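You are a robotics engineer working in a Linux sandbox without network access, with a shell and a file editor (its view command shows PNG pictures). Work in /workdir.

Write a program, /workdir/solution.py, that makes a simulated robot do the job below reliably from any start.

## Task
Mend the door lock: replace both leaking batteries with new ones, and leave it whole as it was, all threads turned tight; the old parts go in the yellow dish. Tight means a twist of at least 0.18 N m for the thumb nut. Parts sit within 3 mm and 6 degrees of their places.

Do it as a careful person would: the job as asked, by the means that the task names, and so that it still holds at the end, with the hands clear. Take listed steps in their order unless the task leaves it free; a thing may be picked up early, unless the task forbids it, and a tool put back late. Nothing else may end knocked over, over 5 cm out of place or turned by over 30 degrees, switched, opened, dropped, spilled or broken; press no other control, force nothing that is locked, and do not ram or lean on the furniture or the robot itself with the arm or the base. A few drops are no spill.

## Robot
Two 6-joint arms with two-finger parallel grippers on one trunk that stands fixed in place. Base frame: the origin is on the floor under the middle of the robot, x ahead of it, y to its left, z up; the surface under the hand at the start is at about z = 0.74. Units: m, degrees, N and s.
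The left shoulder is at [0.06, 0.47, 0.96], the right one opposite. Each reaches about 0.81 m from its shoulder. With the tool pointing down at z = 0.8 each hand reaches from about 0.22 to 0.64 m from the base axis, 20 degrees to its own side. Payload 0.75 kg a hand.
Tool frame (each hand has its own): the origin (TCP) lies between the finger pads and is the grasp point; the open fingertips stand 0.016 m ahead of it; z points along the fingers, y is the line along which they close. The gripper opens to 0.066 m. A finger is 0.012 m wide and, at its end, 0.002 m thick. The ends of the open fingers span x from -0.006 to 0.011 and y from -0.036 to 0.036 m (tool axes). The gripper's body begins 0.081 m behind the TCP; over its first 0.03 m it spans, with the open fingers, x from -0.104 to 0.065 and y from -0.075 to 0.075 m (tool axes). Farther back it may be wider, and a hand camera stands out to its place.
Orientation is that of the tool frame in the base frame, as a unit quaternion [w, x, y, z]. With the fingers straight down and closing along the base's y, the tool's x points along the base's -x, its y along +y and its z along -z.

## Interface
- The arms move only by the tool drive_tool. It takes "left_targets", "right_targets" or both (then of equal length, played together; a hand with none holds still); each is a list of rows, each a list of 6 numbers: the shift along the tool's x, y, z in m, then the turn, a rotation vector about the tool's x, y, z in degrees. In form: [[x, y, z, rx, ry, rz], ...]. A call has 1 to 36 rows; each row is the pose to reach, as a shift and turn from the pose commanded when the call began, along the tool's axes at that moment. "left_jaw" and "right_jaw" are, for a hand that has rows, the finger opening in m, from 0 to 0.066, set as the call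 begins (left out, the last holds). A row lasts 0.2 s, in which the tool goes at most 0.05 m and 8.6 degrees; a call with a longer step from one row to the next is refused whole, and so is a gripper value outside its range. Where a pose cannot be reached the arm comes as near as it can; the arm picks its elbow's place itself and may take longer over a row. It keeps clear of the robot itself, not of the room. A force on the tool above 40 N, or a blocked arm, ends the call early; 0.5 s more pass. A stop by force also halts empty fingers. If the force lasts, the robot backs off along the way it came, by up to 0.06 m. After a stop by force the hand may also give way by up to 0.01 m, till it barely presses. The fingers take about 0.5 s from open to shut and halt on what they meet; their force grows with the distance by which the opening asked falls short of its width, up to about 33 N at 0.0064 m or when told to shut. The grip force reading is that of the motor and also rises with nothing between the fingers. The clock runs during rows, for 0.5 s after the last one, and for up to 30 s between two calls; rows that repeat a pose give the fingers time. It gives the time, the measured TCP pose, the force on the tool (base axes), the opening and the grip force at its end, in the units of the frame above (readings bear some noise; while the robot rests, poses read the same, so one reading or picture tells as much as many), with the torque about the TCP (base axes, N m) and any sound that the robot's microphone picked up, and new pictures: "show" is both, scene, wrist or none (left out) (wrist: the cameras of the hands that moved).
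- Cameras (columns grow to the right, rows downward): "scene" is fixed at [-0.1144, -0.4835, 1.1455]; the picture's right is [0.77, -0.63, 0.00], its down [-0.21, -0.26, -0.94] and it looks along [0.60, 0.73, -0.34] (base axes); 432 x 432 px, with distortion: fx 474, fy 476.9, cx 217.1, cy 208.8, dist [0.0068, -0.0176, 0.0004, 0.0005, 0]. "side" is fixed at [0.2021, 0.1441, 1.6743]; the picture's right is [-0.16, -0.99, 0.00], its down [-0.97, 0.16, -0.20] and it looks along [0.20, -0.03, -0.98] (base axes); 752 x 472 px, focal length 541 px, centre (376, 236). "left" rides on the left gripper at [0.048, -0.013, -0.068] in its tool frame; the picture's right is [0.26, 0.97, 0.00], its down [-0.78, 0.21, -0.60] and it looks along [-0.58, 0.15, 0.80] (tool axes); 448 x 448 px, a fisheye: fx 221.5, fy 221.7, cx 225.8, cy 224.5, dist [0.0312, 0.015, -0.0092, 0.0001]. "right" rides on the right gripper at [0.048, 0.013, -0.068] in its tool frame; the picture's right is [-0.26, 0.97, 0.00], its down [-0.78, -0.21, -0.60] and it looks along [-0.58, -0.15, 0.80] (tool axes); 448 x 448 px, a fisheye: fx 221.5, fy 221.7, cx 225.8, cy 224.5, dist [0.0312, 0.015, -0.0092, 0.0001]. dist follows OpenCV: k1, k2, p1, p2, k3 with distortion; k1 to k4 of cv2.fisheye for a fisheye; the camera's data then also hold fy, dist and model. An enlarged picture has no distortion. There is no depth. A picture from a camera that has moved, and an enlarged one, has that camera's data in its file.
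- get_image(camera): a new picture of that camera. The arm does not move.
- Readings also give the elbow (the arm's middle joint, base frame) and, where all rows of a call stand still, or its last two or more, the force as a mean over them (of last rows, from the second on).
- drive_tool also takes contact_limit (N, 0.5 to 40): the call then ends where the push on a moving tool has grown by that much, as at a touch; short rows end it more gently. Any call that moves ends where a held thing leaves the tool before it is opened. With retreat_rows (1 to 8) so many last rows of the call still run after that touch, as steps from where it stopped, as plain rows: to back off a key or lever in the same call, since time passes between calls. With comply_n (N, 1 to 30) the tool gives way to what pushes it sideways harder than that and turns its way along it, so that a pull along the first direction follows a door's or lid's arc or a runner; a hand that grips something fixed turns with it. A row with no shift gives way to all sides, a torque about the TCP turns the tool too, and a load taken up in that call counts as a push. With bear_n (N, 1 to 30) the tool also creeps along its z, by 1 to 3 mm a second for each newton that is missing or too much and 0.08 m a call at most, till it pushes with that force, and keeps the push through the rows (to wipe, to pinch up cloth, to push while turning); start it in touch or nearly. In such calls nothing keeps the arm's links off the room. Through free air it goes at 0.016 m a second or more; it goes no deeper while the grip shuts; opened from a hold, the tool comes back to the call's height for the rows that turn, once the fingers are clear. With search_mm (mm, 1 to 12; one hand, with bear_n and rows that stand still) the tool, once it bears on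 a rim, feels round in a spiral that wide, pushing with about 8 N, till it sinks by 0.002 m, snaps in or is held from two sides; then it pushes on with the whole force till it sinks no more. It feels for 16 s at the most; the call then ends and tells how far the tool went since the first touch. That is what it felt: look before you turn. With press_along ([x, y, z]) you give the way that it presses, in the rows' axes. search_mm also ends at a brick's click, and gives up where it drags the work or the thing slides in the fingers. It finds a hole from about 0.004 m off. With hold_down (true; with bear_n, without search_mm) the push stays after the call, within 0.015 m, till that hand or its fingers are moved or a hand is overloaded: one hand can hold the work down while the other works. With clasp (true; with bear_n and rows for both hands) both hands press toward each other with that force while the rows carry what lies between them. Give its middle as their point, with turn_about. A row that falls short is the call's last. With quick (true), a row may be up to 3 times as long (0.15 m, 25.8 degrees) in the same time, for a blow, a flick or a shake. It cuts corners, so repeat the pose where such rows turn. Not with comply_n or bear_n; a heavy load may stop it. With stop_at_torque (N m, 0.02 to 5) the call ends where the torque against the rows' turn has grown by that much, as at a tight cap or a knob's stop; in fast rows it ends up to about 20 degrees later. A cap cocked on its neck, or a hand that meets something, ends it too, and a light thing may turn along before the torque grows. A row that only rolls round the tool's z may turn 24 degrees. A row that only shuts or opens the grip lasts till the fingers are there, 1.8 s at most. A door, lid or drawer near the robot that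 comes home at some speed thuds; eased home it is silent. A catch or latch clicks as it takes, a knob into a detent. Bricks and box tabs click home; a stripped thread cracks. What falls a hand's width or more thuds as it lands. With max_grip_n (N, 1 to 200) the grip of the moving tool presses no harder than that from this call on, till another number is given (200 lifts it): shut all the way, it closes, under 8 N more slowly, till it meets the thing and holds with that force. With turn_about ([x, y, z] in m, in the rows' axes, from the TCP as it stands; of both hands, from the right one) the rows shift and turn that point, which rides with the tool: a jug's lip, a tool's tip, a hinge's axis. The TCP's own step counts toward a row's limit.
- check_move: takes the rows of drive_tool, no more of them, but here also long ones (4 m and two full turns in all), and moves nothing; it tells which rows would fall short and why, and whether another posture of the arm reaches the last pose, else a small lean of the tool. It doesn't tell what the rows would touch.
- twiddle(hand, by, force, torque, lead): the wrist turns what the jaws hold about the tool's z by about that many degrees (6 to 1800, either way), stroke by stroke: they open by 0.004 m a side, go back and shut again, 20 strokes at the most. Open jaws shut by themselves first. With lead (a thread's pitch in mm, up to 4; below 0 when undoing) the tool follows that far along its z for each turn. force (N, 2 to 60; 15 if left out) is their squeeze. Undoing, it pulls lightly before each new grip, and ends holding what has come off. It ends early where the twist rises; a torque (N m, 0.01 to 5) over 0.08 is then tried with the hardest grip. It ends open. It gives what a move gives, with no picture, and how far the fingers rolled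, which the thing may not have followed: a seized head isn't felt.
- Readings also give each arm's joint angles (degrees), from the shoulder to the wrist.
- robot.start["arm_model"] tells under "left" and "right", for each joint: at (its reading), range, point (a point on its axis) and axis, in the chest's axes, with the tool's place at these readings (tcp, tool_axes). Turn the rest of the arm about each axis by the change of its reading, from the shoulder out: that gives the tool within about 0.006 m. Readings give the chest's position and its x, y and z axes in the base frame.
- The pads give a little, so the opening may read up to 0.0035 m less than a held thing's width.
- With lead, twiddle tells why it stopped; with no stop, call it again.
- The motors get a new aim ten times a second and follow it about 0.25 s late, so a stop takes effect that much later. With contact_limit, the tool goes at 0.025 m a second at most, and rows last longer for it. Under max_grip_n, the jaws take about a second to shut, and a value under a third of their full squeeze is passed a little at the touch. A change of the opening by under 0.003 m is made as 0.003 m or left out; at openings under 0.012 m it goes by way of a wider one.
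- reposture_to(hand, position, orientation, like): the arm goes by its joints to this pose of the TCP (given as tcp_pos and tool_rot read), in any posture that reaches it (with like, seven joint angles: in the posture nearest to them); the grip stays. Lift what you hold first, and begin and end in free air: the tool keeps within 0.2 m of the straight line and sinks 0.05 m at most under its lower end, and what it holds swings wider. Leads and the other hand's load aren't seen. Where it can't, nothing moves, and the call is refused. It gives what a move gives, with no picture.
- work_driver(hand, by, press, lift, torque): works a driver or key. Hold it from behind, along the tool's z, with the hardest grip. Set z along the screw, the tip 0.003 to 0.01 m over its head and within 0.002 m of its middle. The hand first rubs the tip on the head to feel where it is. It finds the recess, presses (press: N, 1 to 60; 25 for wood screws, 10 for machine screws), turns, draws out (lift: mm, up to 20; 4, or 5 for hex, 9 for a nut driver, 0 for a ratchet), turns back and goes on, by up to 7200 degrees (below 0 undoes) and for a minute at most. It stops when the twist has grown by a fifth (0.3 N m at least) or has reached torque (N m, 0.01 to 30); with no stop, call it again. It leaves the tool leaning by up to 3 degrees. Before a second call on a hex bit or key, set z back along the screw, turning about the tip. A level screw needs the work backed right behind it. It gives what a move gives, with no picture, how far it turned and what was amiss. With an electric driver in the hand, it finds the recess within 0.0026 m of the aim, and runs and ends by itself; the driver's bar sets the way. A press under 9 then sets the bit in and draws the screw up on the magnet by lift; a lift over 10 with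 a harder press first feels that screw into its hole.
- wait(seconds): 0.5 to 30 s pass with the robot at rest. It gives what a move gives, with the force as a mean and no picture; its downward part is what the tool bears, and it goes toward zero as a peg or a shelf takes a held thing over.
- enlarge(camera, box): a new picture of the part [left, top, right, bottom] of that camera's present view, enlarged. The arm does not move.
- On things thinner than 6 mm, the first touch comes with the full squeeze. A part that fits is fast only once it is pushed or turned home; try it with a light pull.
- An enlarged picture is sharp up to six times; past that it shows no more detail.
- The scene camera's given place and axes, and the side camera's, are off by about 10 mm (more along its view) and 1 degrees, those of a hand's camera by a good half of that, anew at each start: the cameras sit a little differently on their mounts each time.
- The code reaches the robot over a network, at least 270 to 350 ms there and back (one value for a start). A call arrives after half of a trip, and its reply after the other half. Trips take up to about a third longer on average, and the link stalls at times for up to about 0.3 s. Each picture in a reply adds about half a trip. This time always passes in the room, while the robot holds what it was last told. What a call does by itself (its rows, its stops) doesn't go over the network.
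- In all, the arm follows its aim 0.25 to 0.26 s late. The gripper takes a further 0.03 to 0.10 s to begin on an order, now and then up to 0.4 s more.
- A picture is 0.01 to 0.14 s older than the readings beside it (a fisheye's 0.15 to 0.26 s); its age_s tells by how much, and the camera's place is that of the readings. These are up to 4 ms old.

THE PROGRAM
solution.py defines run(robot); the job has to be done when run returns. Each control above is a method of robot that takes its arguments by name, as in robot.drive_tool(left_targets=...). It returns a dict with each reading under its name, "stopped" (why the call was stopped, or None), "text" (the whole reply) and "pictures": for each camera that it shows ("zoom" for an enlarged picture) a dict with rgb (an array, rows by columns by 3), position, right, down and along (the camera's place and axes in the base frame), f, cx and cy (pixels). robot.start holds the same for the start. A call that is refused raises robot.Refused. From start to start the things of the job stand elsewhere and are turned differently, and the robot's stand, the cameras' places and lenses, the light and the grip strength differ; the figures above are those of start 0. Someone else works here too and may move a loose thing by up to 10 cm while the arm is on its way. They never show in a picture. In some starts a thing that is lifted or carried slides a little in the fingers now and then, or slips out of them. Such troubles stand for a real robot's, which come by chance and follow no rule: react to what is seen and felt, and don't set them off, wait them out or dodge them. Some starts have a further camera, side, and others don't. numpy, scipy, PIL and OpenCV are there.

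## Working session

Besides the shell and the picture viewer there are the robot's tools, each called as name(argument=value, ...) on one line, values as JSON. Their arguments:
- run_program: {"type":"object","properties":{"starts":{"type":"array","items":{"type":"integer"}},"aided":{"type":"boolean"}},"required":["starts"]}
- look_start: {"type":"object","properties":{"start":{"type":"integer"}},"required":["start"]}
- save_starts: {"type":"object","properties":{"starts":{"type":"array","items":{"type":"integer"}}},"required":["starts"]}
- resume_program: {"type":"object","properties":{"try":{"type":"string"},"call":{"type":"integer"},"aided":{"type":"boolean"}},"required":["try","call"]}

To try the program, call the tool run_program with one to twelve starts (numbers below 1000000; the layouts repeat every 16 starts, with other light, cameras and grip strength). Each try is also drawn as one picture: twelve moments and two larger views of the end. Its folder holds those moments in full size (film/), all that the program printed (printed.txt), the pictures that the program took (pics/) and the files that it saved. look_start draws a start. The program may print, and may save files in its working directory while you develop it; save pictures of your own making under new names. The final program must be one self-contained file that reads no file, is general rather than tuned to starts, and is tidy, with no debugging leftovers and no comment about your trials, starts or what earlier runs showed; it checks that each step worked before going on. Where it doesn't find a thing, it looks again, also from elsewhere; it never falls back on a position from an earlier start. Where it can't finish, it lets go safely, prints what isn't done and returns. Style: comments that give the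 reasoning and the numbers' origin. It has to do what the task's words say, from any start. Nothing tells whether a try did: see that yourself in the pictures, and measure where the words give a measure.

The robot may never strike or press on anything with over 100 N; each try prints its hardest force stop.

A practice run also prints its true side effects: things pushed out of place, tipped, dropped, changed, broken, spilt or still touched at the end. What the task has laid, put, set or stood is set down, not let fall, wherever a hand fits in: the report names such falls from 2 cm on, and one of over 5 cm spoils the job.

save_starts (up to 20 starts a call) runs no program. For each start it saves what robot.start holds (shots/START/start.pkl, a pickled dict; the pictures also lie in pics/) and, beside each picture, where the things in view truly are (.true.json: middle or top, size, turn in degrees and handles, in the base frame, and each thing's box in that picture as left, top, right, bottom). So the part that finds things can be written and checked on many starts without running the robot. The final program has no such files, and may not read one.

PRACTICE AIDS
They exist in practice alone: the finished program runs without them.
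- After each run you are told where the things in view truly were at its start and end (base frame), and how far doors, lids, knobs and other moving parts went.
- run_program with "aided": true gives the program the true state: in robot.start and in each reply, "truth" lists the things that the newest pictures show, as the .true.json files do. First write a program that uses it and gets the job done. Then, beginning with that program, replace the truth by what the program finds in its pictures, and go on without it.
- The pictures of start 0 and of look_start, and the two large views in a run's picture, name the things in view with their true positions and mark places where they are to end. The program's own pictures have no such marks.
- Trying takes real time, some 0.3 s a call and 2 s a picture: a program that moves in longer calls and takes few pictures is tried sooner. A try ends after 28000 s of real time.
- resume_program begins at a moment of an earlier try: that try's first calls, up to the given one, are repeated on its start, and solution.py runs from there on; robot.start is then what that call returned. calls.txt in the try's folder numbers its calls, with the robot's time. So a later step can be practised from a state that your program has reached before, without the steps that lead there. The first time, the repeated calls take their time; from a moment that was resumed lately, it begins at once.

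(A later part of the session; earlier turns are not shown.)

```bash
cd /workdir/dev; cat p1_base.py p0_const.py p2_arm.py
```

```text
from collections import namedtuple
from contextlib import suppress
from itertools import product
from operator import itemgetter

import cv2
import numpy as np
from scipy.linalg import block_diag
from scipy.spatial.transform import Rotation
from scipy.ndimage import gaussian_filter1d, maximum_filter1d

inv = np.linalg.inv
norm = np.linalg.norm
first = itemgetter(0)
MM = 0.001
X, Y, Z = np.eye(3)


def rot(degrees):
    return Rotation.from_rotvec(np.radians(degrees)).as_matrix()


def rotvec(R):
    return np.degrees(Rotation.from_matrix(R[:3, :3]).as_rotvec())


def pose(R=None, p=(0, 0, 0)):
    T = np.eye(4)
    if R is not None:
        T[:3, :3] = R[:3, :3]
    T[:3, 3] = p
    return T


def shift(x=0.0, y=0.0, z=0.0):
    return pose(None, (x, y, z))


def spin(degrees):
    return pose(rot([0, 0, degrees]))


def apply(T, points):
    return np.asarray(points, float) @ T[:3, :3].T + T[:3, 3]


def unit(v):
    v = np.asarray(v, float)
    return v / np.maximum(norm(v, axis=-1, keepdims=True), 1e-12)


def heading(v):
    return np.degrees(np.arctan2(v[1], v[0]))


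def wrap(degrees, period=360):
    return (degrees + period / 2) % period - period / 2


def angle(a, b):
    return np.degrees(np.arccos(np.clip(unit(a) @ unit(b), -1, 1)))


def turn_onto(a, b):
    return rot(angle(a, b) * unit(np.cross(a, b)))


def block(half, centre=(0, 0, 0), step=np.inf):
    sides = [np.linspace(-h, h, int(2 * h / step) + 2) if h else [0.0] for h in half]
    return np.stack(np.meshgrid(*sides), -1).reshape(-1, 3) + centre


def cheapest(options, surcharge):
    best = np.inf, None
    for cost, option in sorted(options, key=first):
        if cost >= best[0]:
            break
        best = min(best, (cost + surcharge(option), option), key=first)
    log('   cheapest %.2f' % best[0], [o.side if isinstance(o, Arm) else o for o in best[1] or ()])
    return best[1]


DOWN = pose(np.diag([-1.0, 1.0, -1.0]))
JOINTS = [0, 1, 3, 4, 5, 6]


class Chain:
    def __init__(self, start, side):
        model, chest = start["arm_model"][side], np.array(start["chest position"])
        self.at = np.array(model["at"])[JOINTS]
        self.limits = np.array(model["range"])[JOINTS]
        self.points = np.array(model["point"])[JOINTS] + chest
        self.axes = unit(np.array(model["axis"])[JOINTS])
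        axes = Rotation.from_matrix(np.array(model["tool_axes"]).T).as_matrix()
        self.tool = pose(axes, np.array(model["tcp"]) + chest)

    def forward(self, q):
        turns = rot(self.axes * (q - self.at)[:, None])
        T, axes, points = np.eye(4), np.zeros((6, 3)), np.zeros((6, 3))
        for i in range(6):
            axes[i], points[i] = T[:3, :3] @ self.axes[i], apply(T, self.points[i])
            T = T @ pose(turns[i], self.points[i] - turns[i] @ self.points[i])
        T = T @ self.tool
        return T, np.vstack([np.radians(np.cross(axes, T[:3, 3] - points)).T, axes.T])

    def solve(self, T, q):
        q = np.array(q, float)
        for _ in range(40):
            now, J = self.forward(q)
            miss = np.r_[T[:3, 3] - now[:3, 3], rotvec(T[:3, :3] @ now[:3, :3].T)]
            if norm(miss[:3]) < 1e-6 and norm(miss[3:]) < 1e-3:
                return q
            step = np.linalg.lstsq(J, miss, rcond=None)[0]
            q += step * min(1.0, 20 / np.abs(step).max())
        return None
MOUNT_PLACE = {"left": (0.0475, -0.0128, -0.0678), "right": (0.0475, 0.0128, -0.0678)}
MOUNT_AXES = {side: Rotation.from_matrix([[0.256 * s, -0.7757, -0.5769], [0.9667, 0.2054 * s, 0.1527 * s],
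                                          [0.0, -0.5967, 0.8024]]).as_matrix()
              for side, s in (("left", 1), ("right", -1))}


class Trouble(Exception):
    pass


class Arm:
    HALF_PLAY = np.array([0.18, 1.1, 0.45, 0.14, 0.2, 0.18])

    def __init__(self, robot, side):
        self.robot, self.side = robot, side
        self.chain = Chain(robot.start, side)
        self.offsets = np.zeros(6)
        self.mount = pose(MOUNT_AXES[side], MOUNT_PLACE[side])
        self.take(robot.start)
        self.aim = self.q.copy()
        self.band = np.c_[np.zeros(6), self.HALF_PLAY]
        self.doubt = np.array([np.diag([h ** 2, (0.2 * h) ** 2]) for h in self.HALF_PLAY])

    def take(self, reply):
        w, x, y, z = reply[self.side + "_tool_rot"]
        T = pose(Rotation.from_quat([x, y, z, w]).as_matrix(), reply[self.side + "_tcp_pos"])
        q = np.array(reply[self.side + "_joint angles"])[JOINTS]
        now, J = self.chain.forward(q)
        miss = np.r_[T[:3, 3] - now[:3, 3], rotvec(T[:3, :3] @ now[:3, :3].T)]
        weight = 1 / np.array([5e-5] * 3 + [0.04] * 3)
        self.q = q + np.linalg.lstsq(np.vstack([J * weight[:, None], np.eye(6) / 0.03]),
                                     np.r_[miss * weight, np.zeros(6)], rcond=None)[0]
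        self.read = self.chain.forward(self.q)[0]
        self.width = reply[self.side + "_gripper_width"]
        self.force = np.array(reply[self.side + "_contact_force"])
        self.twist = self.read[:3, 2] @ reply[self.side + "_moment"]
        self.reply = reply

    def tool_at(self, q):
        return self.chain.forward(q + self.offsets)[0]

    @property
    def tool(self):
        return self.tool_at(self.q)

    @property
    def shoulder(self):
        return self.chain.points[1]

    @property
    def camera(self):
        return self.tool @ self.mount

    def joints_for(self, T, margin=1.5):
        reach = T[:3, 3] - self.shoulder
        seed = np.array([-heading(reach), 25, 85, 0, 65, 0])
        seed[5] = -wrap(heading((inv(self.chain.forward(seed)[0]) @ T)[:2, 0]))
        q = self.chain.solve(T, seed)
        if q is None:
            return None
        q -= self.offsets
        q[5] = wrap(q[5])
        low, high = self.chain.limits.T
        return q if (q > low + margin).all() and (q < high - margin).all() else None

    def reaches(self, T):
        q = self.joints_for(T, 4)
        return q is not None and abs(q[5]) < 166

    def outward(self, point):
        return unit((point - self.shoulder) * [1, 1, 0])

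    def lean(self, point, degrees):
        return shift(*point) @ pose(rot(degrees * np.cross(self.outward(point), Z))) @ shift(*-point)

    def resync(self):
        self.aim = self.q + self.band[:, 0]
        self.doubt[:, 0, 0] += self.HALF_PLAY ** 2

    def send(self, aims, jaw=None, **options):
        back = inv(self.chain.forward(self.aim)[0])
        steps = [back @ self.chain.forward(a)[0] for a in aims]
        options[self.side + "_targets"] = [np.r_[D[:3, 3], rotvec(D)].tolist() for D in steps]
        if jaw is not None:
            options[self.side + "_jaw"] = float(jaw)
        self.take(self.robot.drive_tool(**options))
        self.aim = aims[-1]
        if self.reply["stopped"]:
            self.resync()
        return not self.reply["stopped"]

    def in_rows(self, start, path):
        rows = []
        for a, b in zip([start] + path, path):
            D = inv(self.chain.forward(a)[0]) @ self.chain.forward(b)[0]
            n = int(max(norm(D[:3, 3]) / 0.04, norm(rotvec(D)) / 7.6)) + 1
            rows.extend(np.linspace(a, b, n + 1)[1:])
        return rows

    def follow(self, path, jaw=None, free=True, **options):
        centre, half = self.band.T
        path = self.in_rows(self.q, path)
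        start, way, aims = self.q, np.zeros(6), []
        for before, after in zip([start] + path[:-1], path):
            way = np.where(np.abs(after - before) > 0.02, np.sign(after - before), way)
            if not aims:
                aims.append(before + centre + way * half)
            aims.append(after + centre + way * half)
        aims = self.in_rows(self.aim, aims + aims[-1:] + [path[-1] + centre] * free)
        for i in range(0, len(aims), 36):
            if not self.send(aims[i:i + 36], jaw, **options):
                return False
        if free:
            for j in np.flatnonzero(way):
                P, h = self.doubt[j], np.array([1.0, way[j]])
                P += np.diag([0.03, 0.01]) ** 2 * (1 + norm((self.q - start)[:3]) ** 2) * self.HALF_PLAY[j] ** 2 + np.diag([0.04 ** 2, 0])
                gain = P @ h / (h @ P @ h + 0.1 ** 2)
                self.band[j] += gain * np.clip(path[-1][j] - self.q[j], -1, 1)
                P -= np.outer(gain, h @ P)
            self.band[:, 1] = np.clip(self.band[:, 1], 0.4 * self.HALF_PLAY, 1.7 * self.HALF_PLAY)
        return True

    def line(self, T, step=0.03):
        goal = self.joints_for(T)
        if goal is None:
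            raise Trouble("a pose is out of the %s arm's reach" % self.side)
        here, turn = self.tool[:3, 3], np.abs(goal - self.q)
        n = int(np.ceil(max(1, norm(T[:3, 3] - here) / step, (turn[0] + turn[3] + turn[5] + turn[4]) / 7)))
        path = []
        for t in np.arange(1, n + 1) / n:
            q = self.q + self.offsets + t * (goal - self.q)
            straight = self.chain.solve(pose(self.chain.forward(q)[0], here + t * (T[:3, 3] - here)), q)
            path.append((q if straight is None else straight) - self.offsets)
        return path

    def move(self, T, step=0.03, **options):
        return self.follow(self.line(T, step), **options)

    def wrist_step(self, sideways):
        step = np.zeros(6)
        step[3:5] = np.linalg.solve(self.chain.forward(self.q)[1][:2, 3:5], sideways[:2])
        return step

    def settle(self, T, within):
        for attempt in range(6):
            miss = T[:3, 3] - self.tool[:3, 3]
            upright = attempt > 2 or abs(miss[2]) < 1.6 * MM and norm(rotvec(inv(self.tool) @ T)) < 0.8
            if upright and norm(miss[:2]) < within:
                return
            if upright and norm(miss[:2]) < (2.5 + 0.5 * attempt) * MM:
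                self.follow([self.q + self.wrist_step(miss)])
            else:
                self.move(T)

    def wiggle(self, radius):
        spiral = [radius * np.sin(np.pi * t) * rot([0, 0, 1080 * t]) @ X for t in np.linspace(0, 1, 30)]
        return self.send([self.aim + self.wrist_step(point) for point in spiral])

    def lower(self, T):
        for _ in range(3):
            if not self.move(T, 0.005):
                return False
            if (inv(T) @ self.tool)[2, 3] > -0.8 * MM:
                break
        return (inv(T) @ self.tool)[2, 3] > -3 * MM

    def jaws(self, opening, **options):
        self.send([self.aim] * 4, opening, **options)

    def roll(self, to, rate=22, **options):
        n = max(1, int(np.ceil(abs(to - self.aim[5]) / rate)))
        for wrists in np.array_split(np.linspace(self.aim[5], to, n + 1)[1:], (n + 35) // 36):
            options[self.side + "_targets"] = [[0, 0, 0, 0, 0, self.aim[5] - wrist] for wrist in wrists]
            self.take(self.robot.drive_tool(**options))
            self.aim = np.r_[self.aim[:5], wrists[-1]]
            if self.reply["stopped"]:
                self.resync()
                return False
        return True

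    def settled_twist(self):
        twists = []
        for _ in range(3):
            self.take(self.robot.wait(seconds=0.5))
            twists.append(self.twist)
        return np.mean(twists)
```

```bash
cd /workdir/dev; cat p3_cam.py p4_fit.py p5_shapes.py p6_spot.py
```

```text
class View:
    def __init__(self, picture):
        self.rgb = picture["rgb"]
        self.image = self.rgb.astype(np.float32)
        self.soft = cv2.GaussianBlur(self.image, (0, 0), 1.5)
        self.grain = max(0.15, 1.5 * np.median(np.abs(cv2.Sobel(cv2.blur(self.image @ LIGHT, (3, 3)), -1, 1, 0) / 8)))
        self.focal = np.array([picture["f"], picture.get("fy", picture["f"])])
        self.centre = np.array([picture["cx"], picture["cy"]])
        self.fisheye = picture["dist"] if picture.get("model") == "fisheye" else None

    def project(self, P):
        if self.fisheye is None:
            return P[..., :2] / np.maximum(P[..., 2:], 1e-4) * self.focal + self.centre
        r = np.maximum(np.hypot(P[..., 0], P[..., 1]), 1e-9)
        t = np.arctan2(r, P[..., 2])
        bent = t * np.polyval([*self.fisheye[::-1], 1], t * t)
        return P[..., :2] * (bent / r)[..., None] * self.focal + self.centre

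    def ray(self, pixels):
        m = (np.asarray(pixels, float) - self.centre) / self.focal
        if self.fisheye is None:
            return unit(np.concatenate([m, np.ones_like(m[..., :1])], -1))
        t = bent = np.maximum(norm(m, axis=-1), 1e-9)
        for _ in range(8):
            t = bent / np.polyval([*self.fisheye[::-1], 1], t * t)
        return np.concatenate([m * (np.sin(t) / bent)[..., None], np.cos(t)[..., None]], -1)

    def shows(self, P, margin=4):
        pixels = self.project(P)
        inside = (pixels > margin) & (pixels < np.array(self.rgb.shape[1::-1]) - 1 - margin)
        return inside.all(-1) & (P[..., 2] > 0.01) & (unit(P)[..., 2] > 0.48)

    def sample(self, pixels, image=None):
        flat = pixels.reshape(len(pixels), -1, 2).astype(np.float32)
        colours = cv2.remap(self.image if image is None else image, flat, None, cv2.INTER_LINEAR,
                            borderMode=cv2.BORDER_REPLICATE)
        return colours.reshape(*pixels.shape[:-1], -1)


ANY = np.zeros(3)
LIGHT = np.array([0.58, 0.58, 0.58])
WARM = np.array([0.7, 0.3, -1.0])
RED = np.array([1.0, -1.3, 0.3])
BLUE = np.array([-0.8, -0.2, 1.0])
ORANGE = np.array([1.0, -0.2, -0.8])
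GREY = np.array([0.3, -2.4, 1.6])


def edge_rows(points, tangents, inward, tone, weight):
    ones = np.ones((len(points), 1))
    return np.c_[points, unit(tangents) * ones, unit(inward) * ones, tone * ones, weight * ones, 0 * ones]


def carry(T, rows):
    return np.c_[apply(T, rows[:, :3]), rows[:, 3:6] @ T[:3, :3].T, rows[:, 6:9] @ T[:3, :3].T, rows[:, 9:]]


def line_rows(a, b, inward, tone, weight, step=2 * MM):
    a, b = np.array(a, float), np.array(b, float)
    n = int(np.clip(round(norm(b - a) / step), 2, 60))
    t = (np.arange(n)[:, None] + 0.75) / (n + 0.5)
    return edge_rows(a + t * (b - a), b - a, inward, tone, weight)


def ring_rows(centre, radius, tone, weight, n=None):
    n = n or max(14, int(radius / (0.3 * MM)))
    t = np.arange(n) * 2 * np.pi / n
    out = np.c_[np.cos(t), np.sin(t), 0 * t]
    return edge_rows(centre + radius * out, np.cross(Z, out), -out, tone, weight)


class Solid(namedtuple("Solid", "place planes half round tone weight", defaults=(None, False, None, 1.0))):
    def heights(self, points):
        return apply(inv(self.place), points) @ self.planes[:, :3].T - self.planes[:, 3]

    def hides(self, points, eye, grow):
        a, b = self.heights(points) - grow, self.heights(eye) - grow
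        t = a / np.where(a == b, 1e-12, a - b)
        return np.where(a >= b, t, 0).max(1).clip(min=0) < np.where(a < b, t, 1).min(1).clip(max=1)

    def outline(self, eye):
        eye, half, rows = apply(inv(self.place), eye), self.half, []
        faces = lambda point, normal: ((eye - point) * normal).sum(-1) > 0
        if self.round:
            for end in (-Z, Z):
                rim = ring_rows(half[2] * end, half[0], self.tone, self.weight)
                rim = rim[faces(rim[:, :3], -rim[:, 6:9]) != faces(rim[:, :3], end)]
                rim[:, 6:9] = unit(rim[:, 6:9] - end)
                rows.append(rim)
            if norm(eye[:2]) > half[0]:
                for side in (-1, 1):
                    out = rot([0, 0, heading(eye) + side * np.degrees(np.arccos(half[0] / norm(eye[:2])))]) @ X
                    rows.append(line_rows(half * (out - Z), half * (out + Z), -out, self.tone, self.weight))
        else:
            for along, u, v in ((X, Y, Z), (Y, Z, X), (Z, X, Y)):
                for a, b in ((u, v), (u, -v), (-u, v), (-u, -v)):
                    if faces(half * a, a) != faces(half * b, b):
                        rows.append(line_rows(half * (a + b - along), half * (a + b + along), -a - b,
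                                              self.tone, self.weight))
        return carry(self.place, np.vstack(rows))


class Shape:
    def __init__(self):
        self.rows, self.solids, self.outlined = [np.zeros((0, 14))], [], []

    def line(self, a, b, inward, tone=ANY, weight=1.0, step=2 * MM):
        self.rows.append(line_rows(a, b, inward, tone, weight, step))
        return self

    def ring(self, centre, radius, tone=ANY, weight=1.0, slack=0.0):
        self.rows.append(ring_rows(np.array(centre), radius, tone, weight))
        self.rows[-1][:, 13] = slack
        return self

    def frame(self, centre, half_x, half_y, tone=ANY, weight=1.0, corner=0.0, step=2 * MM):
        for along, across, a, b in ((X, Y, half_x, half_y), (Y, X, half_y, half_x)):
            for s in (-1, 1):
                middle = centre + s * b * across
                self.line(middle - (a - corner) * along, middle + (a - corner) * along, -s * across, tone, weight, step)
        return self

    def solid(self, solid):
        self.solids.append(solid)
        self.outlined += [solid] * (solid.tone is not None)
        return self

    def box(self, centre, half, tone=None, weight=1.0):
        planes = np.c_[np.r_[np.eye(3), -np.eye(3)], np.tile(half, 2)]
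        return self.solid(Solid(shift(*centre), planes, np.array(half), False, tone, weight))

    def basin(self, half, wall, tone):
        self.outlined += Shape().box((0, 0, 0), half, tone).solids
        for side in (X, -X, Y, -Y):
            self.box(side * (np.array(half) - wall / 2), np.where(side, wall / 2, half))
        return self

    def post(self, x, y, foot, top, radius, tone=None, weight=1.0):
        t, half = np.arange(24) * np.pi / 12, np.array([radius, radius, (top - foot) / 2])
        planes = np.r_[np.c_[np.cos(t), np.sin(t), 0 * t, np.full(24, 0.995 * radius)], [[*Z, half[2]], [*-Z, half[2]]]]
        return self.solid(Solid(shift(x, y, (foot + top) / 2), planes, half, True, tone, weight))

    def wedge(self, *faces):
        planes = np.array([[*unit(normal), unit(normal) @ point] for point, normal in faces])
        return self.solid(Solid(np.eye(4), planes))

    def add(self, other, place=np.eye(4), edges=True):
        self.rows += [carry(place, rows) for rows in other.rows if edges]
        self.solids += [solid._replace(place=place @ solid.place) for solid in other.solids]
        self.outlined += [solid._replace(place=place @ solid.place) for solid in other.outlined if edges]
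        return self

    def hides(self, points, eye, grow):
        hidden = np.zeros(len(points), bool)
        for solid in self.solids:
            hidden |= solid.hides(points, eye, grow)
        return hidden

    def edges(self, eye):
        rows = np.vstack(self.rows + [solid.outline(eye) for solid in self.outlined])
        return rows[~self.hides(rows[:, :3], eye, -0.2 * MM)]


class Obstacles:
    def __init__(self, shape):
        planes = [(solid.planes * [1, 1, 1, -1]) @ inv(solid.place) for solid in shape.solids]
        self.planes, self.firsts = np.vstack(planes), np.cumsum([0] + [len(p) for p in planes[:-1]])

    def clearance(self, points):
        heights = self.planes[:, :3] @ points.T + self.planes[:, 3:]
        return np.maximum.reduceat(heights, self.firsts).min(0)


def nudge(T, x):
    return T @ pose(rot(x[3:]), x[:3])


def gap(A, B):
    D = inv(A) @ B
    return np.r_[D[:3, 3], rotvec(D)]


class Sketch:
    def __init__(self, view, shape, T, blind):
        e = shape.edges(inv(T)[:3, 3])
        P = apply(T, e[:, :3])
        e = e[view.shows(P) & ~blind.hides(P, np.zeros(3), 0.7 * MM)]
        self.pixels, self.weights = view.project(apply(T, e[:, :3])), e[:, 12]
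        towards = lambda d: (view.project(apply(T, e[:, :3] + 1e-5 * d)) - self.pixels) / 1e-5
        normals = unit(towards(e[:, 3:6]))[:, ::-1] * [1, -1]
        self.normals = normals * np.where((towards(e[:, 6:9]) * normals).sum(1) < 0, -1, 1)[:, None]
        self.tones = e[:, 9:12]
        G = np.stack([towards(axis) for axis in np.eye(3)], 2)
        self.slack = e[:, 13] * norm(towards(e[:, 6:9]), axis=1)
        self.motion = np.concatenate([G, np.radians(np.cross(e[:, None, :3], G))], 2)


def toned(slopes, tones):
    return np.where(tones.any(-1), (slopes * tones).sum(-1), np.abs(slopes @ LIGHT))


def edge_candidates(view, sketch, reach):
    s = np.arange(-reach - 2, reach + 2.01, 0.5)
    across, along = sketch.normals[:, None, None], sketch.normals[:, None, None, ::-1] * [1, -1]
    grid = sketch.pixels[:, None, None] + s[:, None, None] * across + np.arange(-2, 3)[:, None] * along
    strips = view.sample(grid).mean(2)
    g = toned(2 * gaussian_filter1d(strips, 1.5, axis=1, order=1, mode="nearest"), sketch.tones[:, None])
    left, mid, right = g[:, :-2], g[:, 1:-1], g[:, 2:]
    peaks = np.where((mid >= left) & (mid > right) & (mid > 0), mid, 0)
    best = np.argsort(-peaks, axis=1)[:, :6]
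    pick = lambda a: np.take_along_axis(a, best, 1)
    offset = s[1:-1][best] + 0.25 * pick(left - right) / np.minimum(pick(left - 2 * mid + right), -1e-6)
    strength = pick(peaks)
    clear = strength ** 2 / (strength ** 2 + (3 * view.grain) ** 2)
    return np.clip(offset, -reach - 2, reach + 2), clear ** 2 * (strength / np.maximum(strength[:, :1], 1e-6)) ** 0.35


Fit = namedtuple("Fit", "place information share count")


def fit(view, shape, blind, guess, covariance, start, reaches=(8, 4, 2)):
    prior, T = block_diag(inv(covariance), 1 / 0.5 ** 2), start
    for reach in reaches:
        sketch = Sketch(view, shape, T, blind)
        if len(sketch.pixels) < 24:
            return Fit(guess, np.zeros((6, 6)), 0.0, 0)
        offsets, merit = edge_candidates(view, sketch, reach + int(sketch.slack.max()))
        J = np.c_[np.einsum("nij,ni->nj", sketch.motion, sketch.normals), sketch.tones.any(1)]
        x, away = np.zeros(7), np.r_[gap(guess, T), 0]
        for sigma in np.geomspace(reach / 2, max(0.5, reach / 5), 6):
            miss, variance = offsets - (J @ x)[:, None], sigma ** 2 + sketch.slack ** 2
            belief = merit * np.exp(-0.5 * miss ** 2 / variance[:, None])
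            belief *= (sketch.weights / (belief.sum(1) + 0.15) / (variance + 1))[:, None]
            H = J.T @ (J * belief.sum(1)[:, None])
            x += np.linalg.solve(H + prior, J.T @ (belief * miss).sum(1) - prior @ (away + x))
        T = nudge(T, x[:6])
    found = (merit * (np.abs(offsets - (J @ x)[:, None]) < 1.2 + sketch.slack[:, None])).max(1)
    information = H[:6, :6] - np.outer(H[:6, 6], H[6, :6]) / (H[6, 6] + prior[6, 6])
    return Fit(T, information, float(np.average(found, weights=sketch.weights)), len(found))


def search(view, shape, blind, guess, covariance, tries=4):
    sketch = Sketch(view, shape, guess, blind)
    if len(sketch.pixels) < 24:
        return Fit(guess, np.zeros((6, 6)), 0.0, 0)
    some = slice(None, None, len(sketch.pixels) // 160 + 1)
    random, root = np.random.default_rng(0), np.linalg.cholesky(covariance)
    x = 1.2 * random.normal(size=(2500, 6)) @ root.T
    for narrower in (0.3, 0.12, 0):
        moves = np.einsum("nij,kj->kni", sketch.motion[some], x)
        slopes = (view.sample(sketch.pixels[some] + moves + 3 * sketch.normals[some], view.soft)
                  - view.sample(sketch.pixels[some] + moves - 3 * sketch.normals[some], view.soft))
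        g = np.maximum(toned(slopes, sketch.tones[some]), 0)
        order = np.argsort(-(g / (g + 15)) @ sketch.weights[some])
        x, moves = x[order], moves[order]
        if narrower:
            x = np.vstack([x[:40], np.repeat(x[:40], 20, 0) + narrower * random.normal(size=(800, 6)) @ root.T])
    starts = [guess]
    while len(x) and len(starts) < tries:
        starts.append(nudge(guess, x[0]))
        other = np.sqrt(((moves - moves[0]) ** 2).sum(2).mean(1)) > 5
        x, moves = x[other], moves[other]
    fits = [fit(view, shape, blind, guess, covariance, T, (6, 4, 2)) for T in starts]
    strain = lambda f: gap(guess, f.place) @ np.linalg.solve(covariance, gap(guess, f.place))
    return max(fits, key=lambda f: f.share - 0.004 * strain(f))


TIP = 0.016
PAD = 3.2 * MM
STUD_X, BAY_X = 0.05, 0.019
PILLAR_TOP, STUD_TOP, COVER_TOP, CELL_SEAT = 0.021, 0.043, 0.034, 0.011
CELL_RADIUS, NUT_RADIUS = 8.22 * MM, 12.6 * MM
PLATE_CENTRE, PLATE_HALF = np.array([-0.057, 0, -0.008]), np.array([0.135, 0.034, 0.008])
TABLE_Z, TRAY_Z, DISH_Z, PLATE_Z = 0.74, 0.746, 0.75, 0.762


def fingers(width):
    shape = Shape()
    for s in (-1, 1):
        front, back = np.array([8.13 * MM, s * width / 2, TIP]), np.array([-1.75 * MM, s * width / 2, TIP])
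        outer = front + [0.23 * MM, s * 1.28 * MM, 0]
        shape.line(front, back, s * Y, -LIGHT, step=0.6 * MM)
        shape.line(back, back + 0.016 * np.array([-0.139, 0, -1]), X + s * Y, -LIGHT, step=1 * MM)
        shape.line(outer, outer + 0.022 * np.array([0.211, s * 0.406, -1]), -X - s * Y, -LIGHT, step=1 * MM)
        shape.wedge((front, Z), (front, -s * Y), (back, [-1, 0, 0.139]), (outer, [1, 0, 0.211]),
                    (outer, [0, s, 0.406]), (-0.08 * Z, -Z))
    return shape


def finger_points(width):
    d, u, v, s = np.meshgrid(np.r_[0:30:2.5, 30:61:6] * MM, np.linspace(0, 1, 5), (0, 0.5, 1), (-1, 1))
    points = np.stack([-1.75 * MM - 0.139 * d + u * (10.15 * MM + 0.35 * d),
                       s * (width / 2 + v * (1.3 * MM + 0.406 * d)), TIP - d], -1)
    return points[(u % 1 == 0) | (v % 1 == 0)]


BODY = np.vstack([block((0.0845, 0.075, 0), (-0.0195, 0, -0.081), 0.018), block((0.017, 0.03, 0), (0.048, 0, -0.06), 0.018)])
STAND = Shape().box((0, 0, 0.415), (0.17, 0.8, 0.415))


def lock_shape():
    shape = Shape().frame(-0.057 * X, 0.135, 0.034, LIGHT, 0.7, 0.012, 3 * MM)
    shape.box(PLATE_CENTRE, PLATE_HALF)
    shape.post(-0.15, 0, 0, 0.048, 0.014).box((-0.15, 0.048, 0.042), (0.011, 0.056, 0.006))
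    for s in (-1, 1):
        plus = np.array([s * 32.5, 20.5, 0]) * MM
        for along in (X, -X, Y, -Y):
            for across in (np.cross(along, Z), np.cross(Z, along)):
                shape.line(plus + (1.6 * along + across) * MM, plus + (4.5 * along + across) * MM, -across, RED)
        shape.post(s * STUD_X, 0, 0, PILLAR_TOP, 5.9 * MM, -LIGHT)
        shape.post(s * STUD_X, 0, PILLAR_TOP, STUD_TOP - 1.5 * MM, 2.5 * MM, ANY)
        shape.ring((s * STUD_X, 0, STUD_TOP), 1.45 * MM, LIGHT)
        shape.box((s * BAY_X, 0, 1.2 * MM), (6.4 * MM, 0.017, 1.2 * MM), -LIGHT)
        for end in (-1, 1):
            shape.box((s * BAY_X, end * 0.0192, 0.009), (0.006, 0.002, 0.009))
            for side in (-1, 1):
                shape.box((s * BAY_X + side * 10.4 * MM, end * 0.012, 6.5 * MM), (1.3 * MM, 2.8 * MM, 6.5 * MM), -LIGHT)
    return shape


def cell_shape(body):
    upright = Shape().post(0, 0, -16.2 * MM, 7.4 * MM if body.any() else 14.6 * MM, CELL_RADIUS, body, 2)
    upright.post(0, 0, 7.4 * MM, 14.6 * MM, CELL_RADIUS, RED, 2)
    if not body.any():
        upright.ring(7.4 * MM * Z, CELL_RADIUS, RED, 2).rows[-1][:, 6:9] = Z
    return Shape().add(upright, pose(rot([0, 90, 0])))


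def nut_shape():
    shape = Shape().post(0, 0, -7 * MM, 6.3 * MM, NUT_RADIUS)
    return shape.ring(6.4 * MM * Z, NUT_RADIUS, WARM, 1.5, 0.35 * MM).ring(6.6 * MM * Z, 3 * MM, -WARM, 1, 0.25 * MM)


def cover_shape():
    shape = Shape().frame(0.017 * Z, 0.066, 0.029, corner=1.5 * MM).box((0, 0, 0), (0.066, 0.029, 0.017))
    return shape.ring((STUD_X, 0, 0.017), 3.5 * MM, -LIGHT, 3.5).ring((-STUD_X, 0, 0.017), 3.5 * MM, -LIGHT, 3.5)


def strap_shape():
    shape = Shape().box((0, 0, 0), (0.058, 0.008, 4.5 * MM), ORANGE)
    return shape.ring((STUD_X, 0, 4.5 * MM), 3.6 * MM, -LIGHT, 0.5).ring((-STUD_X, 0, 4.5 * MM), 3.6 * MM, -LIGHT, 0.5)


def rest_shape():
    shape = Shape().box(-4.5 * MM * Z, (0.04, 0.024, 3 * MM), LIGHT)
    return shape.box(3 * MM * Z, (0.033, 0.015, 4.5 * MM))


def leaflet_shape():
    return Shape().wedge((0 * Z, [0, -1, 0.73]), (0.215 * X, X), (-0.215 * X, -X), (0.2 * Y, Y), (0 * Z, -Z))


Patch = namedtuple("Patch", "colour x y half_x half_y")
Kind = namedtuple("Kind", "name shape half yaws face patches bite crisp", defaults=(None,) * 5 + (1.0,))

LOCK = Kind("lock", lock_shape(), (0.07, 0.034, PLATE_Z - TRAY_Z), (0, 180), 0.048,
            [Patch("yellow", x, 0, 0.011, 0.011) for x in (-STUD_X, STUD_X)])
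NUT = Kind("thumb nut", nut_shape(), (NUT_RADIUS, NUT_RADIUS, 0.007), (0, 1), 0.003, [Patch("yellow", 0, 0, 0.012, 0.012)], 5 * MM)
COVER = Kind("cover", cover_shape(), (0.066, 0.029, 0.017), (0, 180), 0.005, [Patch("dark", 0, 0, 0.068, 0.031)], 2 * MM, 0.75)
STRAP = Kind("strap", strap_shape(), (0.058, 0.008, 4.5 * MM), (0, 180), 0.002, [Patch("orange", 0, 0, 0.058, 0.008)], 3.3 * MM)
FRESH = Kind("fresh cell", cell_shape(BLUE), (0.017, CELL_RADIUS, CELL_RADIUS), (0, 360), 0,
             [Patch("blue", -0.004, 0, 0.012, 0.008), Patch("red", 0.011, 0, 0.003, 0.007)], 6 * MM)
LEAKING = Kind("leaking cell", cell_shape(ANY), FRESH.half, (0, 360), 0,
               [Patch("brown", -0.004, 0, 0.012, 0.008), Patch("red", 0.011, 0, 0.003, 0.007)], 6 * MM)
DISH = Kind("yellow dish", Shape().basin((0.06, 0.045, 0.0125), 3 * MM, WARM), (0.06, 0.045, 0.0125), (0, 180), 0.005,
            [Patch("yellow", 0, 0, 0.06, 0.045)])
TRAY = Kind("tray", Shape().basin((0.29, 0.15, 0.007), 6 * MM, GREY), (0.29, 0.15, 0.007), (0, 180), 0.007,
            [Patch("not green", 0, 0, 0.29, 0.15)])
REST = Kind("cell rest", rest_shape(), (0.04, 0.024, 7.5 * MM), (0, 180), -0.002, [Patch("white", 0, 0, 0.04, 0.024)])
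TUB = Kind("tub", Shape().basin((0.06, 0.04, 0.01), 3 * MM, -LIGHT), (0.06, 0.04, 0.01), (0, 180), 0.005,
           [Patch("deep green", 0, 0, 0.06, 0.04)])
LEAFLET = Kind("leaflet", leaflet_shape(), (0.21, 0, 0), (-120, -60), 0, [Patch("white", 0, 0.01, 0.21, 0.01)])
CELLS = FRESH, LEAKING


BENCH_LOW, BENCH_HIGH = np.array([0.17, -0.46]), np.array([0.72, 0.60])


def colour_mask(rgb, seen, colour):
    r, g, b = np.moveaxis(rgb + 5.0, -1, 0)
    light = r + g + b
    green = (g * g > 1.16 * r * b) & (r < 1.15 * g)
    table = np.median(light[green & seen]) if (green & seen).any() else light.max()
    grey = ~green & (b > 0.7 * r) & (b < 1.3 * r)
    return {"blue": (b > 1.6 * r) & (b > 1.2 * g),
            "red": (r > 1.65 * g) & (b > 0.65 * g),
            "orange": (r > 1.55 * g) & (b < 0.65 * g),
            "yellow": (r > 1.1 * g) & (r < 1.6 * g) & (b < 0.55 * g),
            "brown": (r > 1.1 * g) & (r < 1.65 * g) & (b > 0.42 * g) & (b < 0.85 * g),
            "deep green": (g > 1.25 * r) & (g > 1.25 * b),
            "not green": ~green,
            "white": grey & (light > table),
            "dark": grey & (light < 0.47 * table)}[colour]


def spot(shots, kind, floor=TRAY_Z, least=0.4):
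    size = min(min(p.half_x, p.half_y) for p in kind.patches)
    step, border = np.clip(size / 8, 2 * MM, 4 * MM), np.clip(size / 4, 5 * MM, 0.02)
    xs, ys = (np.arange(a, b, step) for a, b in zip(BENCH_LOW, BENCH_HIGH))
    points = np.stack(np.broadcast_arrays(xs[:, None], ys, floor + kind.half[2] + kind.face), -1)
    looks = [shot.colours(points) for shot in shots]
    times = sum(seen for _, seen in looks)
    maps = {p.colour: np.dstack([sum(colour_mask(rgb, seen, p.colour) & seen for rgb, seen in looks) / times.clip(1),
                                 times.clip(0, 1)]).astype(np.float32) for p in kind.patches}
    lead = kind.patches[0]
    anchors = points[cv2.blur(maps[lead.colour][..., 0], (5, 5)) > 0.3]
    anchors = anchors[np.random.default_rng(0).permutation(len(anchors))[:3000]]
    if not len(anchors):
        return []

    def share(turn, colour, x, y, half_x, half_y, least_seen):
        u, v = np.meshgrid(*(np.linspace(-0.9, 0.9, int(np.clip(h / step, 3, 10))) * h for h in (half_x, half_y)))
        grid = apply(turn, np.c_[u.ravel() + x - lead.x, v.ravel() + y - lead.y, 0 * u.ravel()])
        cells = ((anchors[:, None, :2] + grid[:, :2] - BENCH_LOW) / step)[..., ::-1].astype(np.float32)
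        hit, seen = cv2.remap(maps[colour], cells, None, cv2.INTER_LINEAR).mean(1).T
        return hit / np.maximum(seen, least_seen)

    low, high = kind.yaws
    turns = [spin(yaw) for yaw in np.arange(low, high, np.degrees(border / max(kind.half)) * 0.8)]
    scores = []
    for turn in turns:
        fits = []
        for colour, x, y, a, b in kind.patches:
            sides = [(x, y - b - border, a, border / 2), (x, y + b + border, a, border / 2),
                     (x - a - border, y, border / 2, b), (x + a + border, y, border / 2, b)]
            spill = np.array([share(turn, colour, *side, 0.3) for side in sides[:1 if kind is LEAFLET else 4]])
            fits.append(share(turn, colour, x, y, a, b, 0.7) - (spill.max(0) + spill.mean(0)) / 2)
        scores.append((np.min(fits, axis=0) + np.mean(fits, axis=0)) / 2)
    best, way, found = np.max(scores, axis=0), np.argmax(scores, axis=0), []
    while best.max() > least:
        i = best.argmax()
        found.append((best[i], shift(*anchors[i]) @ turns[way[i]] @ shift(-lead.x, -lead.y, -kind.face)))
        best[norm(anchors - anchors[i], axis=1) < 1.6 * max(kind.half)] = 0
    return found
```

```bash
cd /workdir/dev; cat p7_scene.py p8_hands.py
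```

```text
def spread(xy, z, tilt, yaw):
    return np.array([xy * MM, xy * MM, z * MM, tilt, tilt, yaw])


class Thing:
    def __init__(self, kind):
        self.kind, self.place, self.holder = kind, None, None

    @property
    def known(self):
        return self.place is not None and (not isinstance(self.holder, Thing) or self.holder.known)

    @property
    def world(self):
        if isinstance(self.holder, Arm):
            return self.holder.tool @ self.place
        return self.place if self.holder is None else self.holder.world @ self.place

    @property
    def centre(self):
        return self.world[:3, 3]

    def covers(self, point):
        return self.place is not None and (np.abs(apply(inv(self.world), point)[:2]) < self.kind.half[:2]).all()

    def extent(self, margin):
        return apply(self.world, block(np.array(self.kind.half) + margin))


class Shot:
    def __init__(self, arm, view):
        self.arm, self.view, self.q, self.width = arm, view, arm.q, arm.width

    @property
    def camera(self):
        return self.arm.tool_at(self.q) @ self.arm.mount

    def colours(self, points):
        P, mount = apply(inv(self.camera), points), self.arm.mount
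        hidden = fingers(self.width).hides(apply(mount, P).reshape(-1, 3), mount[:3, 3], 2 * MM).reshape(P.shape[:-1])
        steep = unit(self.camera[:3, 3] - points)[..., 2] > 0.6
        return self.view.sample(self.view.project(P)), self.view.shows(P) & steep & ~hidden


class Scene:
    def __init__(self, robot):
        self.robot = robot
        self.arms = Arm(robot, "left"), Arm(robot, "right")
        self.slots, self.P, self.last_look = {}, np.zeros((0, 0)), {}
        for arm in self.arms:
            self.reset(arm, np.r_[1.0, 1.0, 1.0, 2.5, 2.5, 2.5, spread(6, 6, 0.5, 0.5)])

    @property
    def things(self):
        return [key for key in self.slots if isinstance(key, Thing) and key.known]

    def reset(self, key, doubt):
        if key not in self.slots:
            self.slots[key] = len(self.P) + np.arange(len(doubt))
            self.P = block_diag(self.P, np.eye(len(doubt)))
        self.P[self.slots[key]] = self.P[:, self.slots[key]] = 0
        self.loosen(key, doubt)

    def loosen(self, key, doubt):
        i, root = self.slots[key][:len(doubt)], np.diag(doubt)
        if isinstance(key, Thing):
            root = np.kron(np.eye(2), key.place[:3, :3].T) @ root
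        self.P[np.ix_(i, i)] += root @ root.T

    def put(self, thing, place, doubt, holder=None):
        thing.place, thing.holder = place, holder
        self.reset(thing, doubt)

    def relative(self, arm, thing, x):
        base = np.eye(4) if thing.holder is arm else inv(arm.tool_at(arm.q + x[:6])) @ thing.world @ inv(thing.place)
        return inv(nudge(arm.mount, x[6:12])) @ base @ nudge(thing.place, x[12:])

    def shapes(self, arm, thing):
        own, others = Shape().add(thing.kind.shape), Shape()
        if thing.kind.name != "fingers":
            others.add(fingers(arm.width), inv(arm.mount), False)
        for other in self.things:
            if other.holder is thing:
                own.add(other.kind.shape, other.place, other.kind is NUT)
            elif other is not thing:
                others.add(other.kind.shape, inv(arm.camera) @ other.world, False)
        return own, others

    def match(self, shot, thing):
        arm = shot.arm
        guess = self.relative(arm, thing, np.zeros(18))
        H = np.array([gap(guess, self.relative(arm, thing, 1e-5 * e)) / 1e-5 for e in np.eye(18)]).T
        i = np.r_[self.slots[arm], self.slots[thing]]
        scatter = spread(0.03, 0.03, 0.03, 0.03) if thing.holder is arm else spread(0.15, 0.3, 0.15, 0.07)
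        S = H @ self.P[np.ix_(i, i)] @ H.T + np.diag(scatter ** 2)
        found = search(shot.view, *self.shapes(arm, thing), guess, S)
        found = found._replace(share=found.share / thing.kind.crisp)
        report(self, arm, shot.view, thing, guess, found, S)
        return found, gap(guess, found.place), S, self.P[:, i] @ H.T @ inv(S)

    def measure(self, shot, thing, least=0.5):
        found, surprise, S, gain = self.match(shot, thing)
        if found.share < least or surprise @ np.linalg.solve(S, surprise) > 60:
            return False
        x = gain @ surprise
        self.P -= gain @ (S - inv(inv(S) + found.information)) @ gain.T
        self.P = (self.P + self.P.T) / 2
        for key, i in self.slots.items():
            if isinstance(key, Arm):
                key.offsets, key.mount = key.offsets + x[i[:6]], nudge(key.mount, x[i[6:]])
            elif key.place is not None:
                key.place = nudge(key.place, x[i])
        return True

    def track(self, shot, thing, doubts, least=0.5):
        known = self.P.copy()
        for doubt in doubts:
            self.loosen(thing, doubt)
            if self.measure(shot, thing, least):
                return True
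        self.P = known
        return False

    def probe(self, shot, thing, doubt):
        known = self.P.copy()
        self.loosen(thing, doubt)
        found, surprise, *_ = self.match(shot, thing)
        self.P = known
        return found.share, surprise

    def identify(self, shot, thing, places, doubt, holder=None, least=0.5):
        def share(place):
            self.put(thing, place, doubt, holder)
            return self.match(shot, thing)[0].share

        self.put(thing, max(places, key=share) if len(places) > 1 else places[0], doubt, holder)
        if not self.measure(shot, thing, least):
            thing.place = None
        return thing.place is not None

    def picture(self, arm, points=None):
        moved = norm(arm.q[:3] - self.last_look.get(arm, arm.q)[:3])
        self.loosen(arm, np.array([1, 1, 1, 3, 3, 3]) * (0.005 + 0.002 * moved))
        self.last_look[arm] = arm.q
        if points is None:
            return Shot(arm, View(self.robot.get_image(camera=arm.side)["pictures"][arm.side]))
        lens = View(self.robot.start["pictures"][arm.side])
        pixels = lens.project(apply(inv(arm.camera), points))
        size = np.array(lens.rgb.shape[1::-1])
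        half = np.clip(np.ptp(pixels, axis=0).max() / 2, 40, 135)
        middle = np.clip((pixels.min(0) + pixels.max(0)) / 2, half, size - 1 - half)
        box = [int(v) for v in np.r_[middle - half, middle + half]]
        return Shot(arm, View(self.robot.enlarge(camera=arm.side, box=box)["pictures"]["zoom"]))

    def find_mount(self, arm):
        for opening in (0.05, 0.02):
            arm.jaws(opening)
            tips = Thing(Kind("fingers", fingers(arm.width)))
            shot = self.picture(arm, apply(arm.tool, block((0.017, opening / 2 + 0.02, 0), (PAD, 0, TIP))))
            seen = self.identify(shot, tips, [np.eye(4)], spread(0.05, 0.05, 0.05, 0.05), arm, 0.7)
            tips.place = None
            if not seen:
                return False
        return True


class Setback(Trouble):
    pass


Grip = namedtuple("Grip", "arm turn pitch slant", defaults=(0, 0, 0))
Spot = namedtuple("Spot", "point yaw lean")

HOVER = 0.045
SLIDE = np.array([1.2 * MM, 0.15 * MM, 1.0 * MM, 0.4, 3.0, 0.4])
DRIFTS = np.array([spread(0.4, 0.05, 0.03, 0.3), spread(4, 0.3, 0.2, 4), spread(12, 0.5, 0.3, 10)])


def level(T, up=Z):
    side = unit(np.cross(up, T[:3, 0]))
    return pose(np.c_[T[:3, 0], side, np.cross(T[:3, 0], side)], T[:3, 3])


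def hull(kind):
    if kind in CELLS:
        return np.array([rot([a, 0, 0]) @ p for a in range(0, 360, 30) for p in block((0.016, 0, 0), CELL_RADIUS * Z, 0.012)])
    if kind is NUT:
        return np.array([rot([0, 0, a]) @ p for a in range(0, 360, 30) for p in block((0, 0, kind.half[2]), NUT_RADIUS * X)])
    return block(kind.half, step=0.012)


def grip_width(kind, grip):
    return 2 * kind.half[0 if grip.turn % 180 else 1]


def opening_round(width):
    return min(0.066, width + 0.011)


class Hands(Scene):
    def __init__(self, robot):
        super().__init__(robot)
        self.lock, self.tray, self.dish = Thing(LOCK), Thing(TRAY), Thing(DISH)
        self.failed_grips, self.missing = [], []

    def load(self, arm):
        return next((thing for thing in self.things if thing.holder is arm), None)

    def other(self, arm):
        return self.arms[arm is self.arms[0]]

    def obstacles(self, but=None):
        shape = Shape().add(STAND)
        for thing in self.things:
            if thing is not but and not isinstance(thing.holder, Arm):
                shape.add(thing.kind.shape, thing.world, False)
        return Obstacles(shape)

    def floor(self, point):
        for basin, height in ((self.dish, DISH_Z), (self.tray, TRAY_Z)):
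            if basin.covers(point):
                return height
        return TABLE_Z

    @staticmethod
    def crowding(arm, obstacles, T, opening):
        body = apply(T, BODY)
        body = min(obstacles.clearance(body).min(), body[:, 2].min() - TRAY_Z) / MM
        if body < 2 or not arm.reaches(T) or not arm.reaches(T @ shift(z=-HOVER)):
            return np.inf
        tips = obstacles.clearance(apply(T, finger_points(opening))).min() / MM
        return max(0, 3 - tips) + 6 * (tips < 0.3) + 0.4 * max(0, 12 - body)

    def stow(self, arm):
        T = shift(0.30, arm.shoulder[1], 1.0) @ DOWN
        if norm(arm.tool[:3, 3] - T[:3, 3]) > 0.03:
            self.travel(arm, T)

    def travel(self, arm, T, jaw=None):
        load, obstacles = self.load(arm), self.obstacles()
        jaw = None if load else jaw
        points = np.vstack([finger_points(max(arm.width, jaw or 0))[::3], BODY])
        if load:
            points = np.vstack([points, apply(load.place, hull(load.kind))])
        margin = 0.012 if load else 0.025
        path = [arm.q] + arm.line(T, 0.025)
        lifts = []
        for q in path:
            here, lift = apply(arm.tool_at(q), points), 0.0
            while lift < 0.12 and min(obstacles.clearance(here + lift * Z).min(), here[:, 2].min() + lift - TRAY_Z) < margin:
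                lift += 0.005
            lifts.append(lift)
        lifts[0] = lifts[-1] = 0
        raised = [arm.chain.solve(shift(z=lift) @ arm.chain.forward(q)[0], q)
                  for q, lift in zip(path, maximum_filter1d(lifts, 3))]
        self.check(arm, arm.follow([q for q in raised if q is not None] + path[-1:], jaw))

    def lose(self, thing):
        self.put(thing, thing.world, spread(20, 20, 20, 20))
        self.missing.append(thing)

    def check(self, arm, arrived=True):
        load = self.load(arm)
        if load and (arm.width < 6 * MM or "left the tool" in (arm.reply["stopped"] or "")):
            self.lose(load)
            raise Setback("the %s slipped out of the fingers" % load.kind.name)
        if not arrived:
            raise Setback("the %s arm was %s" % (arm.side, arm.reply["stopped"]))

    def go(self, arm, T, step=0.01, **options):
        self.check(arm, arm.move(T, step, **options))

    def lifts(self, arm):
        start = arm.tool
        self.go(arm, shift(z=0.01) @ start, 0.003)
        return arm.tool[2, 3] - start[2, 3] > 4 * MM

    def see(self, shot, thing):
        if not self.track(shot, thing, DRIFTS * (0.3 if thing.holder else 1)):
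            self.missing.append(thing)
            raise Setback("the %s is not where it was" % thing.kind.name)

    def see_load(self, arm):
        load = self.load(arm)
        self.check(arm)
        if not self.track(self.picture(arm, load.extent(0.012)), load, (SLIDE, 4 * SLIDE), 0.55):
            raise Setback("the %s is not to be seen in the fingers" % load.kind.name)
        if load.kind in CELLS:
            load.place = level(load.place, -Z)

    def grip_pose(self, kind, place, grip):
        centre, body = place[:3, 3], level(place) if kind in CELLS else place
        closing = body[:3, :3] @ rot([grip.slant, 0, 0]) @ rot([0, 0, grip.turn]) @ Y
        down = unit(closing[2] * closing - Z)
        T = pose(np.c_[np.cross(closing, down), closing, down] @ rot([0, grip.pitch, 0]), centre)
        T = T @ shift(0 if kind is NUT else -PAD, 0, kind.bite - TIP)
        tips = apply(T, finger_points(opening_round(grip_width(kind, grip))))
        sunk = max(0, min(self.floor(centre), centre[2] - kind.half[2]) - tips[:, 2].min()) / -T[2, 2]
        return T @ shift(z=-sunk), sunk

    def choose_grip(self, thing, detour):
        kind, obstacles, mounted = thing.kind, self.obstacles(thing), thing.holder is self.lock
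        cell = kind in CELLS and not mounted
        turns = range(0, 360, 30) if kind is NUT else (0, 90, 180, 270) if cell else (0, 180)
        grips = map(Grip._make, product(self.arms, turns, [0] if mounted else range(-45, 46, 5), range(-30, 31, 10) if cell else [0]))

        def surcharge(grip):
            T, sunk = self.grip_pose(kind, thing.world, grip)
            cost = np.inf if sunk > kind.bite - 1.5 * MM else self.crowding(grip.arm, obstacles, T, opening_round(grip_width(kind, grip)))
            if cost < np.inf:
                cost += 0.8 * sunk / MM + abs(grip.arm.joints_for(T)[5]) / 400 + detour(grip.arm, inv(T) @ thing.world)
            return cost

        grip = cheapest([(abs(grip.pitch) / 10 + abs(grip.slant) / 12 + 2 * (cell and grip.turn % 180 > 0)
                          + 3 * self.failed_grips.count((thing, grip.arm, grip.turn % 180)), grip)
                         for grip in grips if not (grip.slant and grip.turn % 180)
                         and norm((thing.centre - grip.arm.shoulder)[:2]) < 0.62 + 0.0035 * np.hypot(grip.pitch, grip.slant)], surcharge)
        if grip is None:
            raise Trouble("the %s lies where no hand can take it" % kind.name)
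        return grip

    def reach_for(self, thing, grip):
        arm, T = grip.arm, self.grip_pose(thing.kind, thing.world, grip)[0]
        arm.move(T @ shift(z=-0.02), 0.012, jaw=opening_round(grip_width(thing.kind, grip)))
        arm.settle(T @ shift(z=-0.02), 0.7 * MM)
        arrived = arm.lower(T)
        state(arm, 'at grip', T)
        if not arrived:
            self.failed_grips.append((thing, arm, grip.turn % 180))
            raise Setback("the fingers did not get round the " + thing.kind.name)

    def shut_on(self, thing, grip):
        arm = grip.arm
        arm.jaws(0)
        state(arm, 'shut')
        if abs(arm.width + 1 * MM - grip_width(thing.kind, grip)) > 3.5 * MM:
            self.failed_grips.append((thing, arm, grip.turn % 180))
            raise Setback("the fingers did not close on the " + thing.kind.name)

    def hold(self, thing, grip):
        held = inv(grip.arm.tool) @ thing.world
        axis = held[:3, 2 if thing.kind is NUT else 0]
        square = axis * ([0, 1, 0] if thing.kind in CELLS and grip.turn % 180 else [1, 0, 1])
        held = pose(turn_onto(axis, square) @ held[:3, :3], held[:3, 3] * [1, 0, 1])
        self.put(thing, held if thing.kind is NUT else level(held, -Z), SLIDE / 2, grip.arm)

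    def withdraw(self, arm):
        arm.jaws(opening_round(arm.width + 1 * MM))
        self.go(arm, arm.tool @ shift(z=-HOVER), 0.012)

    def resting_pose(self, arm, spot_):
        thing = self.load(arm)
        T = arm.lean(spot_.point, spot_.lean) @ shift(*spot_.point) @ spin(spot_.yaw) @ inv(thing.place)
        lowest = apply(T, np.vstack([apply(thing.place, hull(thing.kind)), finger_points(arm.width)]))[:, 2].min()
        return shift(z=self.floor(spot_.point) - lowest) @ T

    def choose_spot(self, arm, points, costs, yaws, leans, room, taker=None):
        thing, obstacles = self.load(arm), self.obstacles()
        kind, now = thing.kind, heading(thing.world[:2, 0])
        outline = np.unique((hull(kind) * [1, 1, 0]).round(3), axis=0)
        outline = np.vstack([outline + 4 * MM * Z, outline + 0.058 * Z])
        usable = (obstacles.clearance(points + 4 * MM * Z) > room + kind.half[1]) & (norm((points - arm.shoulder)[:, :2], axis=1) < 0.7)

        def surcharge(spot_):
            place = shift(*spot_.point) @ spin(spot_.yaw)
            free = obstacles.clearance(apply(place, outline)).min()
            if free < room:
                return np.inf
            cost = 0.1 * max(0, 2 * room - free) / MM + self.crowding(arm, obstacles, self.resting_pose(arm, spot_), opening_round(arm.width))
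            if taker and cost < np.inf:
                grips = [self.grip_pose(kind, shift(z=kind.half[2]) @ place, Grip(taker, turn))[0] for turn in (0, 180)]
                cost += min(4, *(self.crowding(taker, obstacles, T, opening_round(2 * kind.half[1] + 6 * MM)) for T in grips))
            return cost

        return cheapest([(cost + abs(wrap(yaw - now)) / 180 + lean / 10, Spot(point, yaw, lean))
                         for point, cost in zip(points[usable], costs[usable]) for yaw in yaws for lean in leans], surcharge)

    def set_down(self, arm, spot_, basin=None):
        thing = self.load(arm)
        self.travel(arm, shift(z=0.035 if basin else 0.02) @ self.resting_pose(arm, spot_))
        self.see_load(arm)
        if basin:
            before = basin.place
            self.see(self.picture(arm, basin.extent(0.01)), basin)
            spot_ = spot_._replace(point=apply(basin.place @ inv(before), spot_.point))
        T = self.resting_pose(arm, spot_)
        self.go(arm, shift(z=0.012) @ T)
        arm.lower(shift(z=-0.5 * MM) @ T)
        self.check(arm)
        state(arm, 'down', T)
        x, y, _ = thing.centre
        self.put(thing, shift(x, y, self.floor(spot_.point) + thing.kind.half[2]) @ spin(heading(thing.world[:2, 0])), spread(2, 1, 0.5, 4))
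        self.withdraw(arm)
        self.see(self.picture(arm, thing.extent(0.025)), thing)
```

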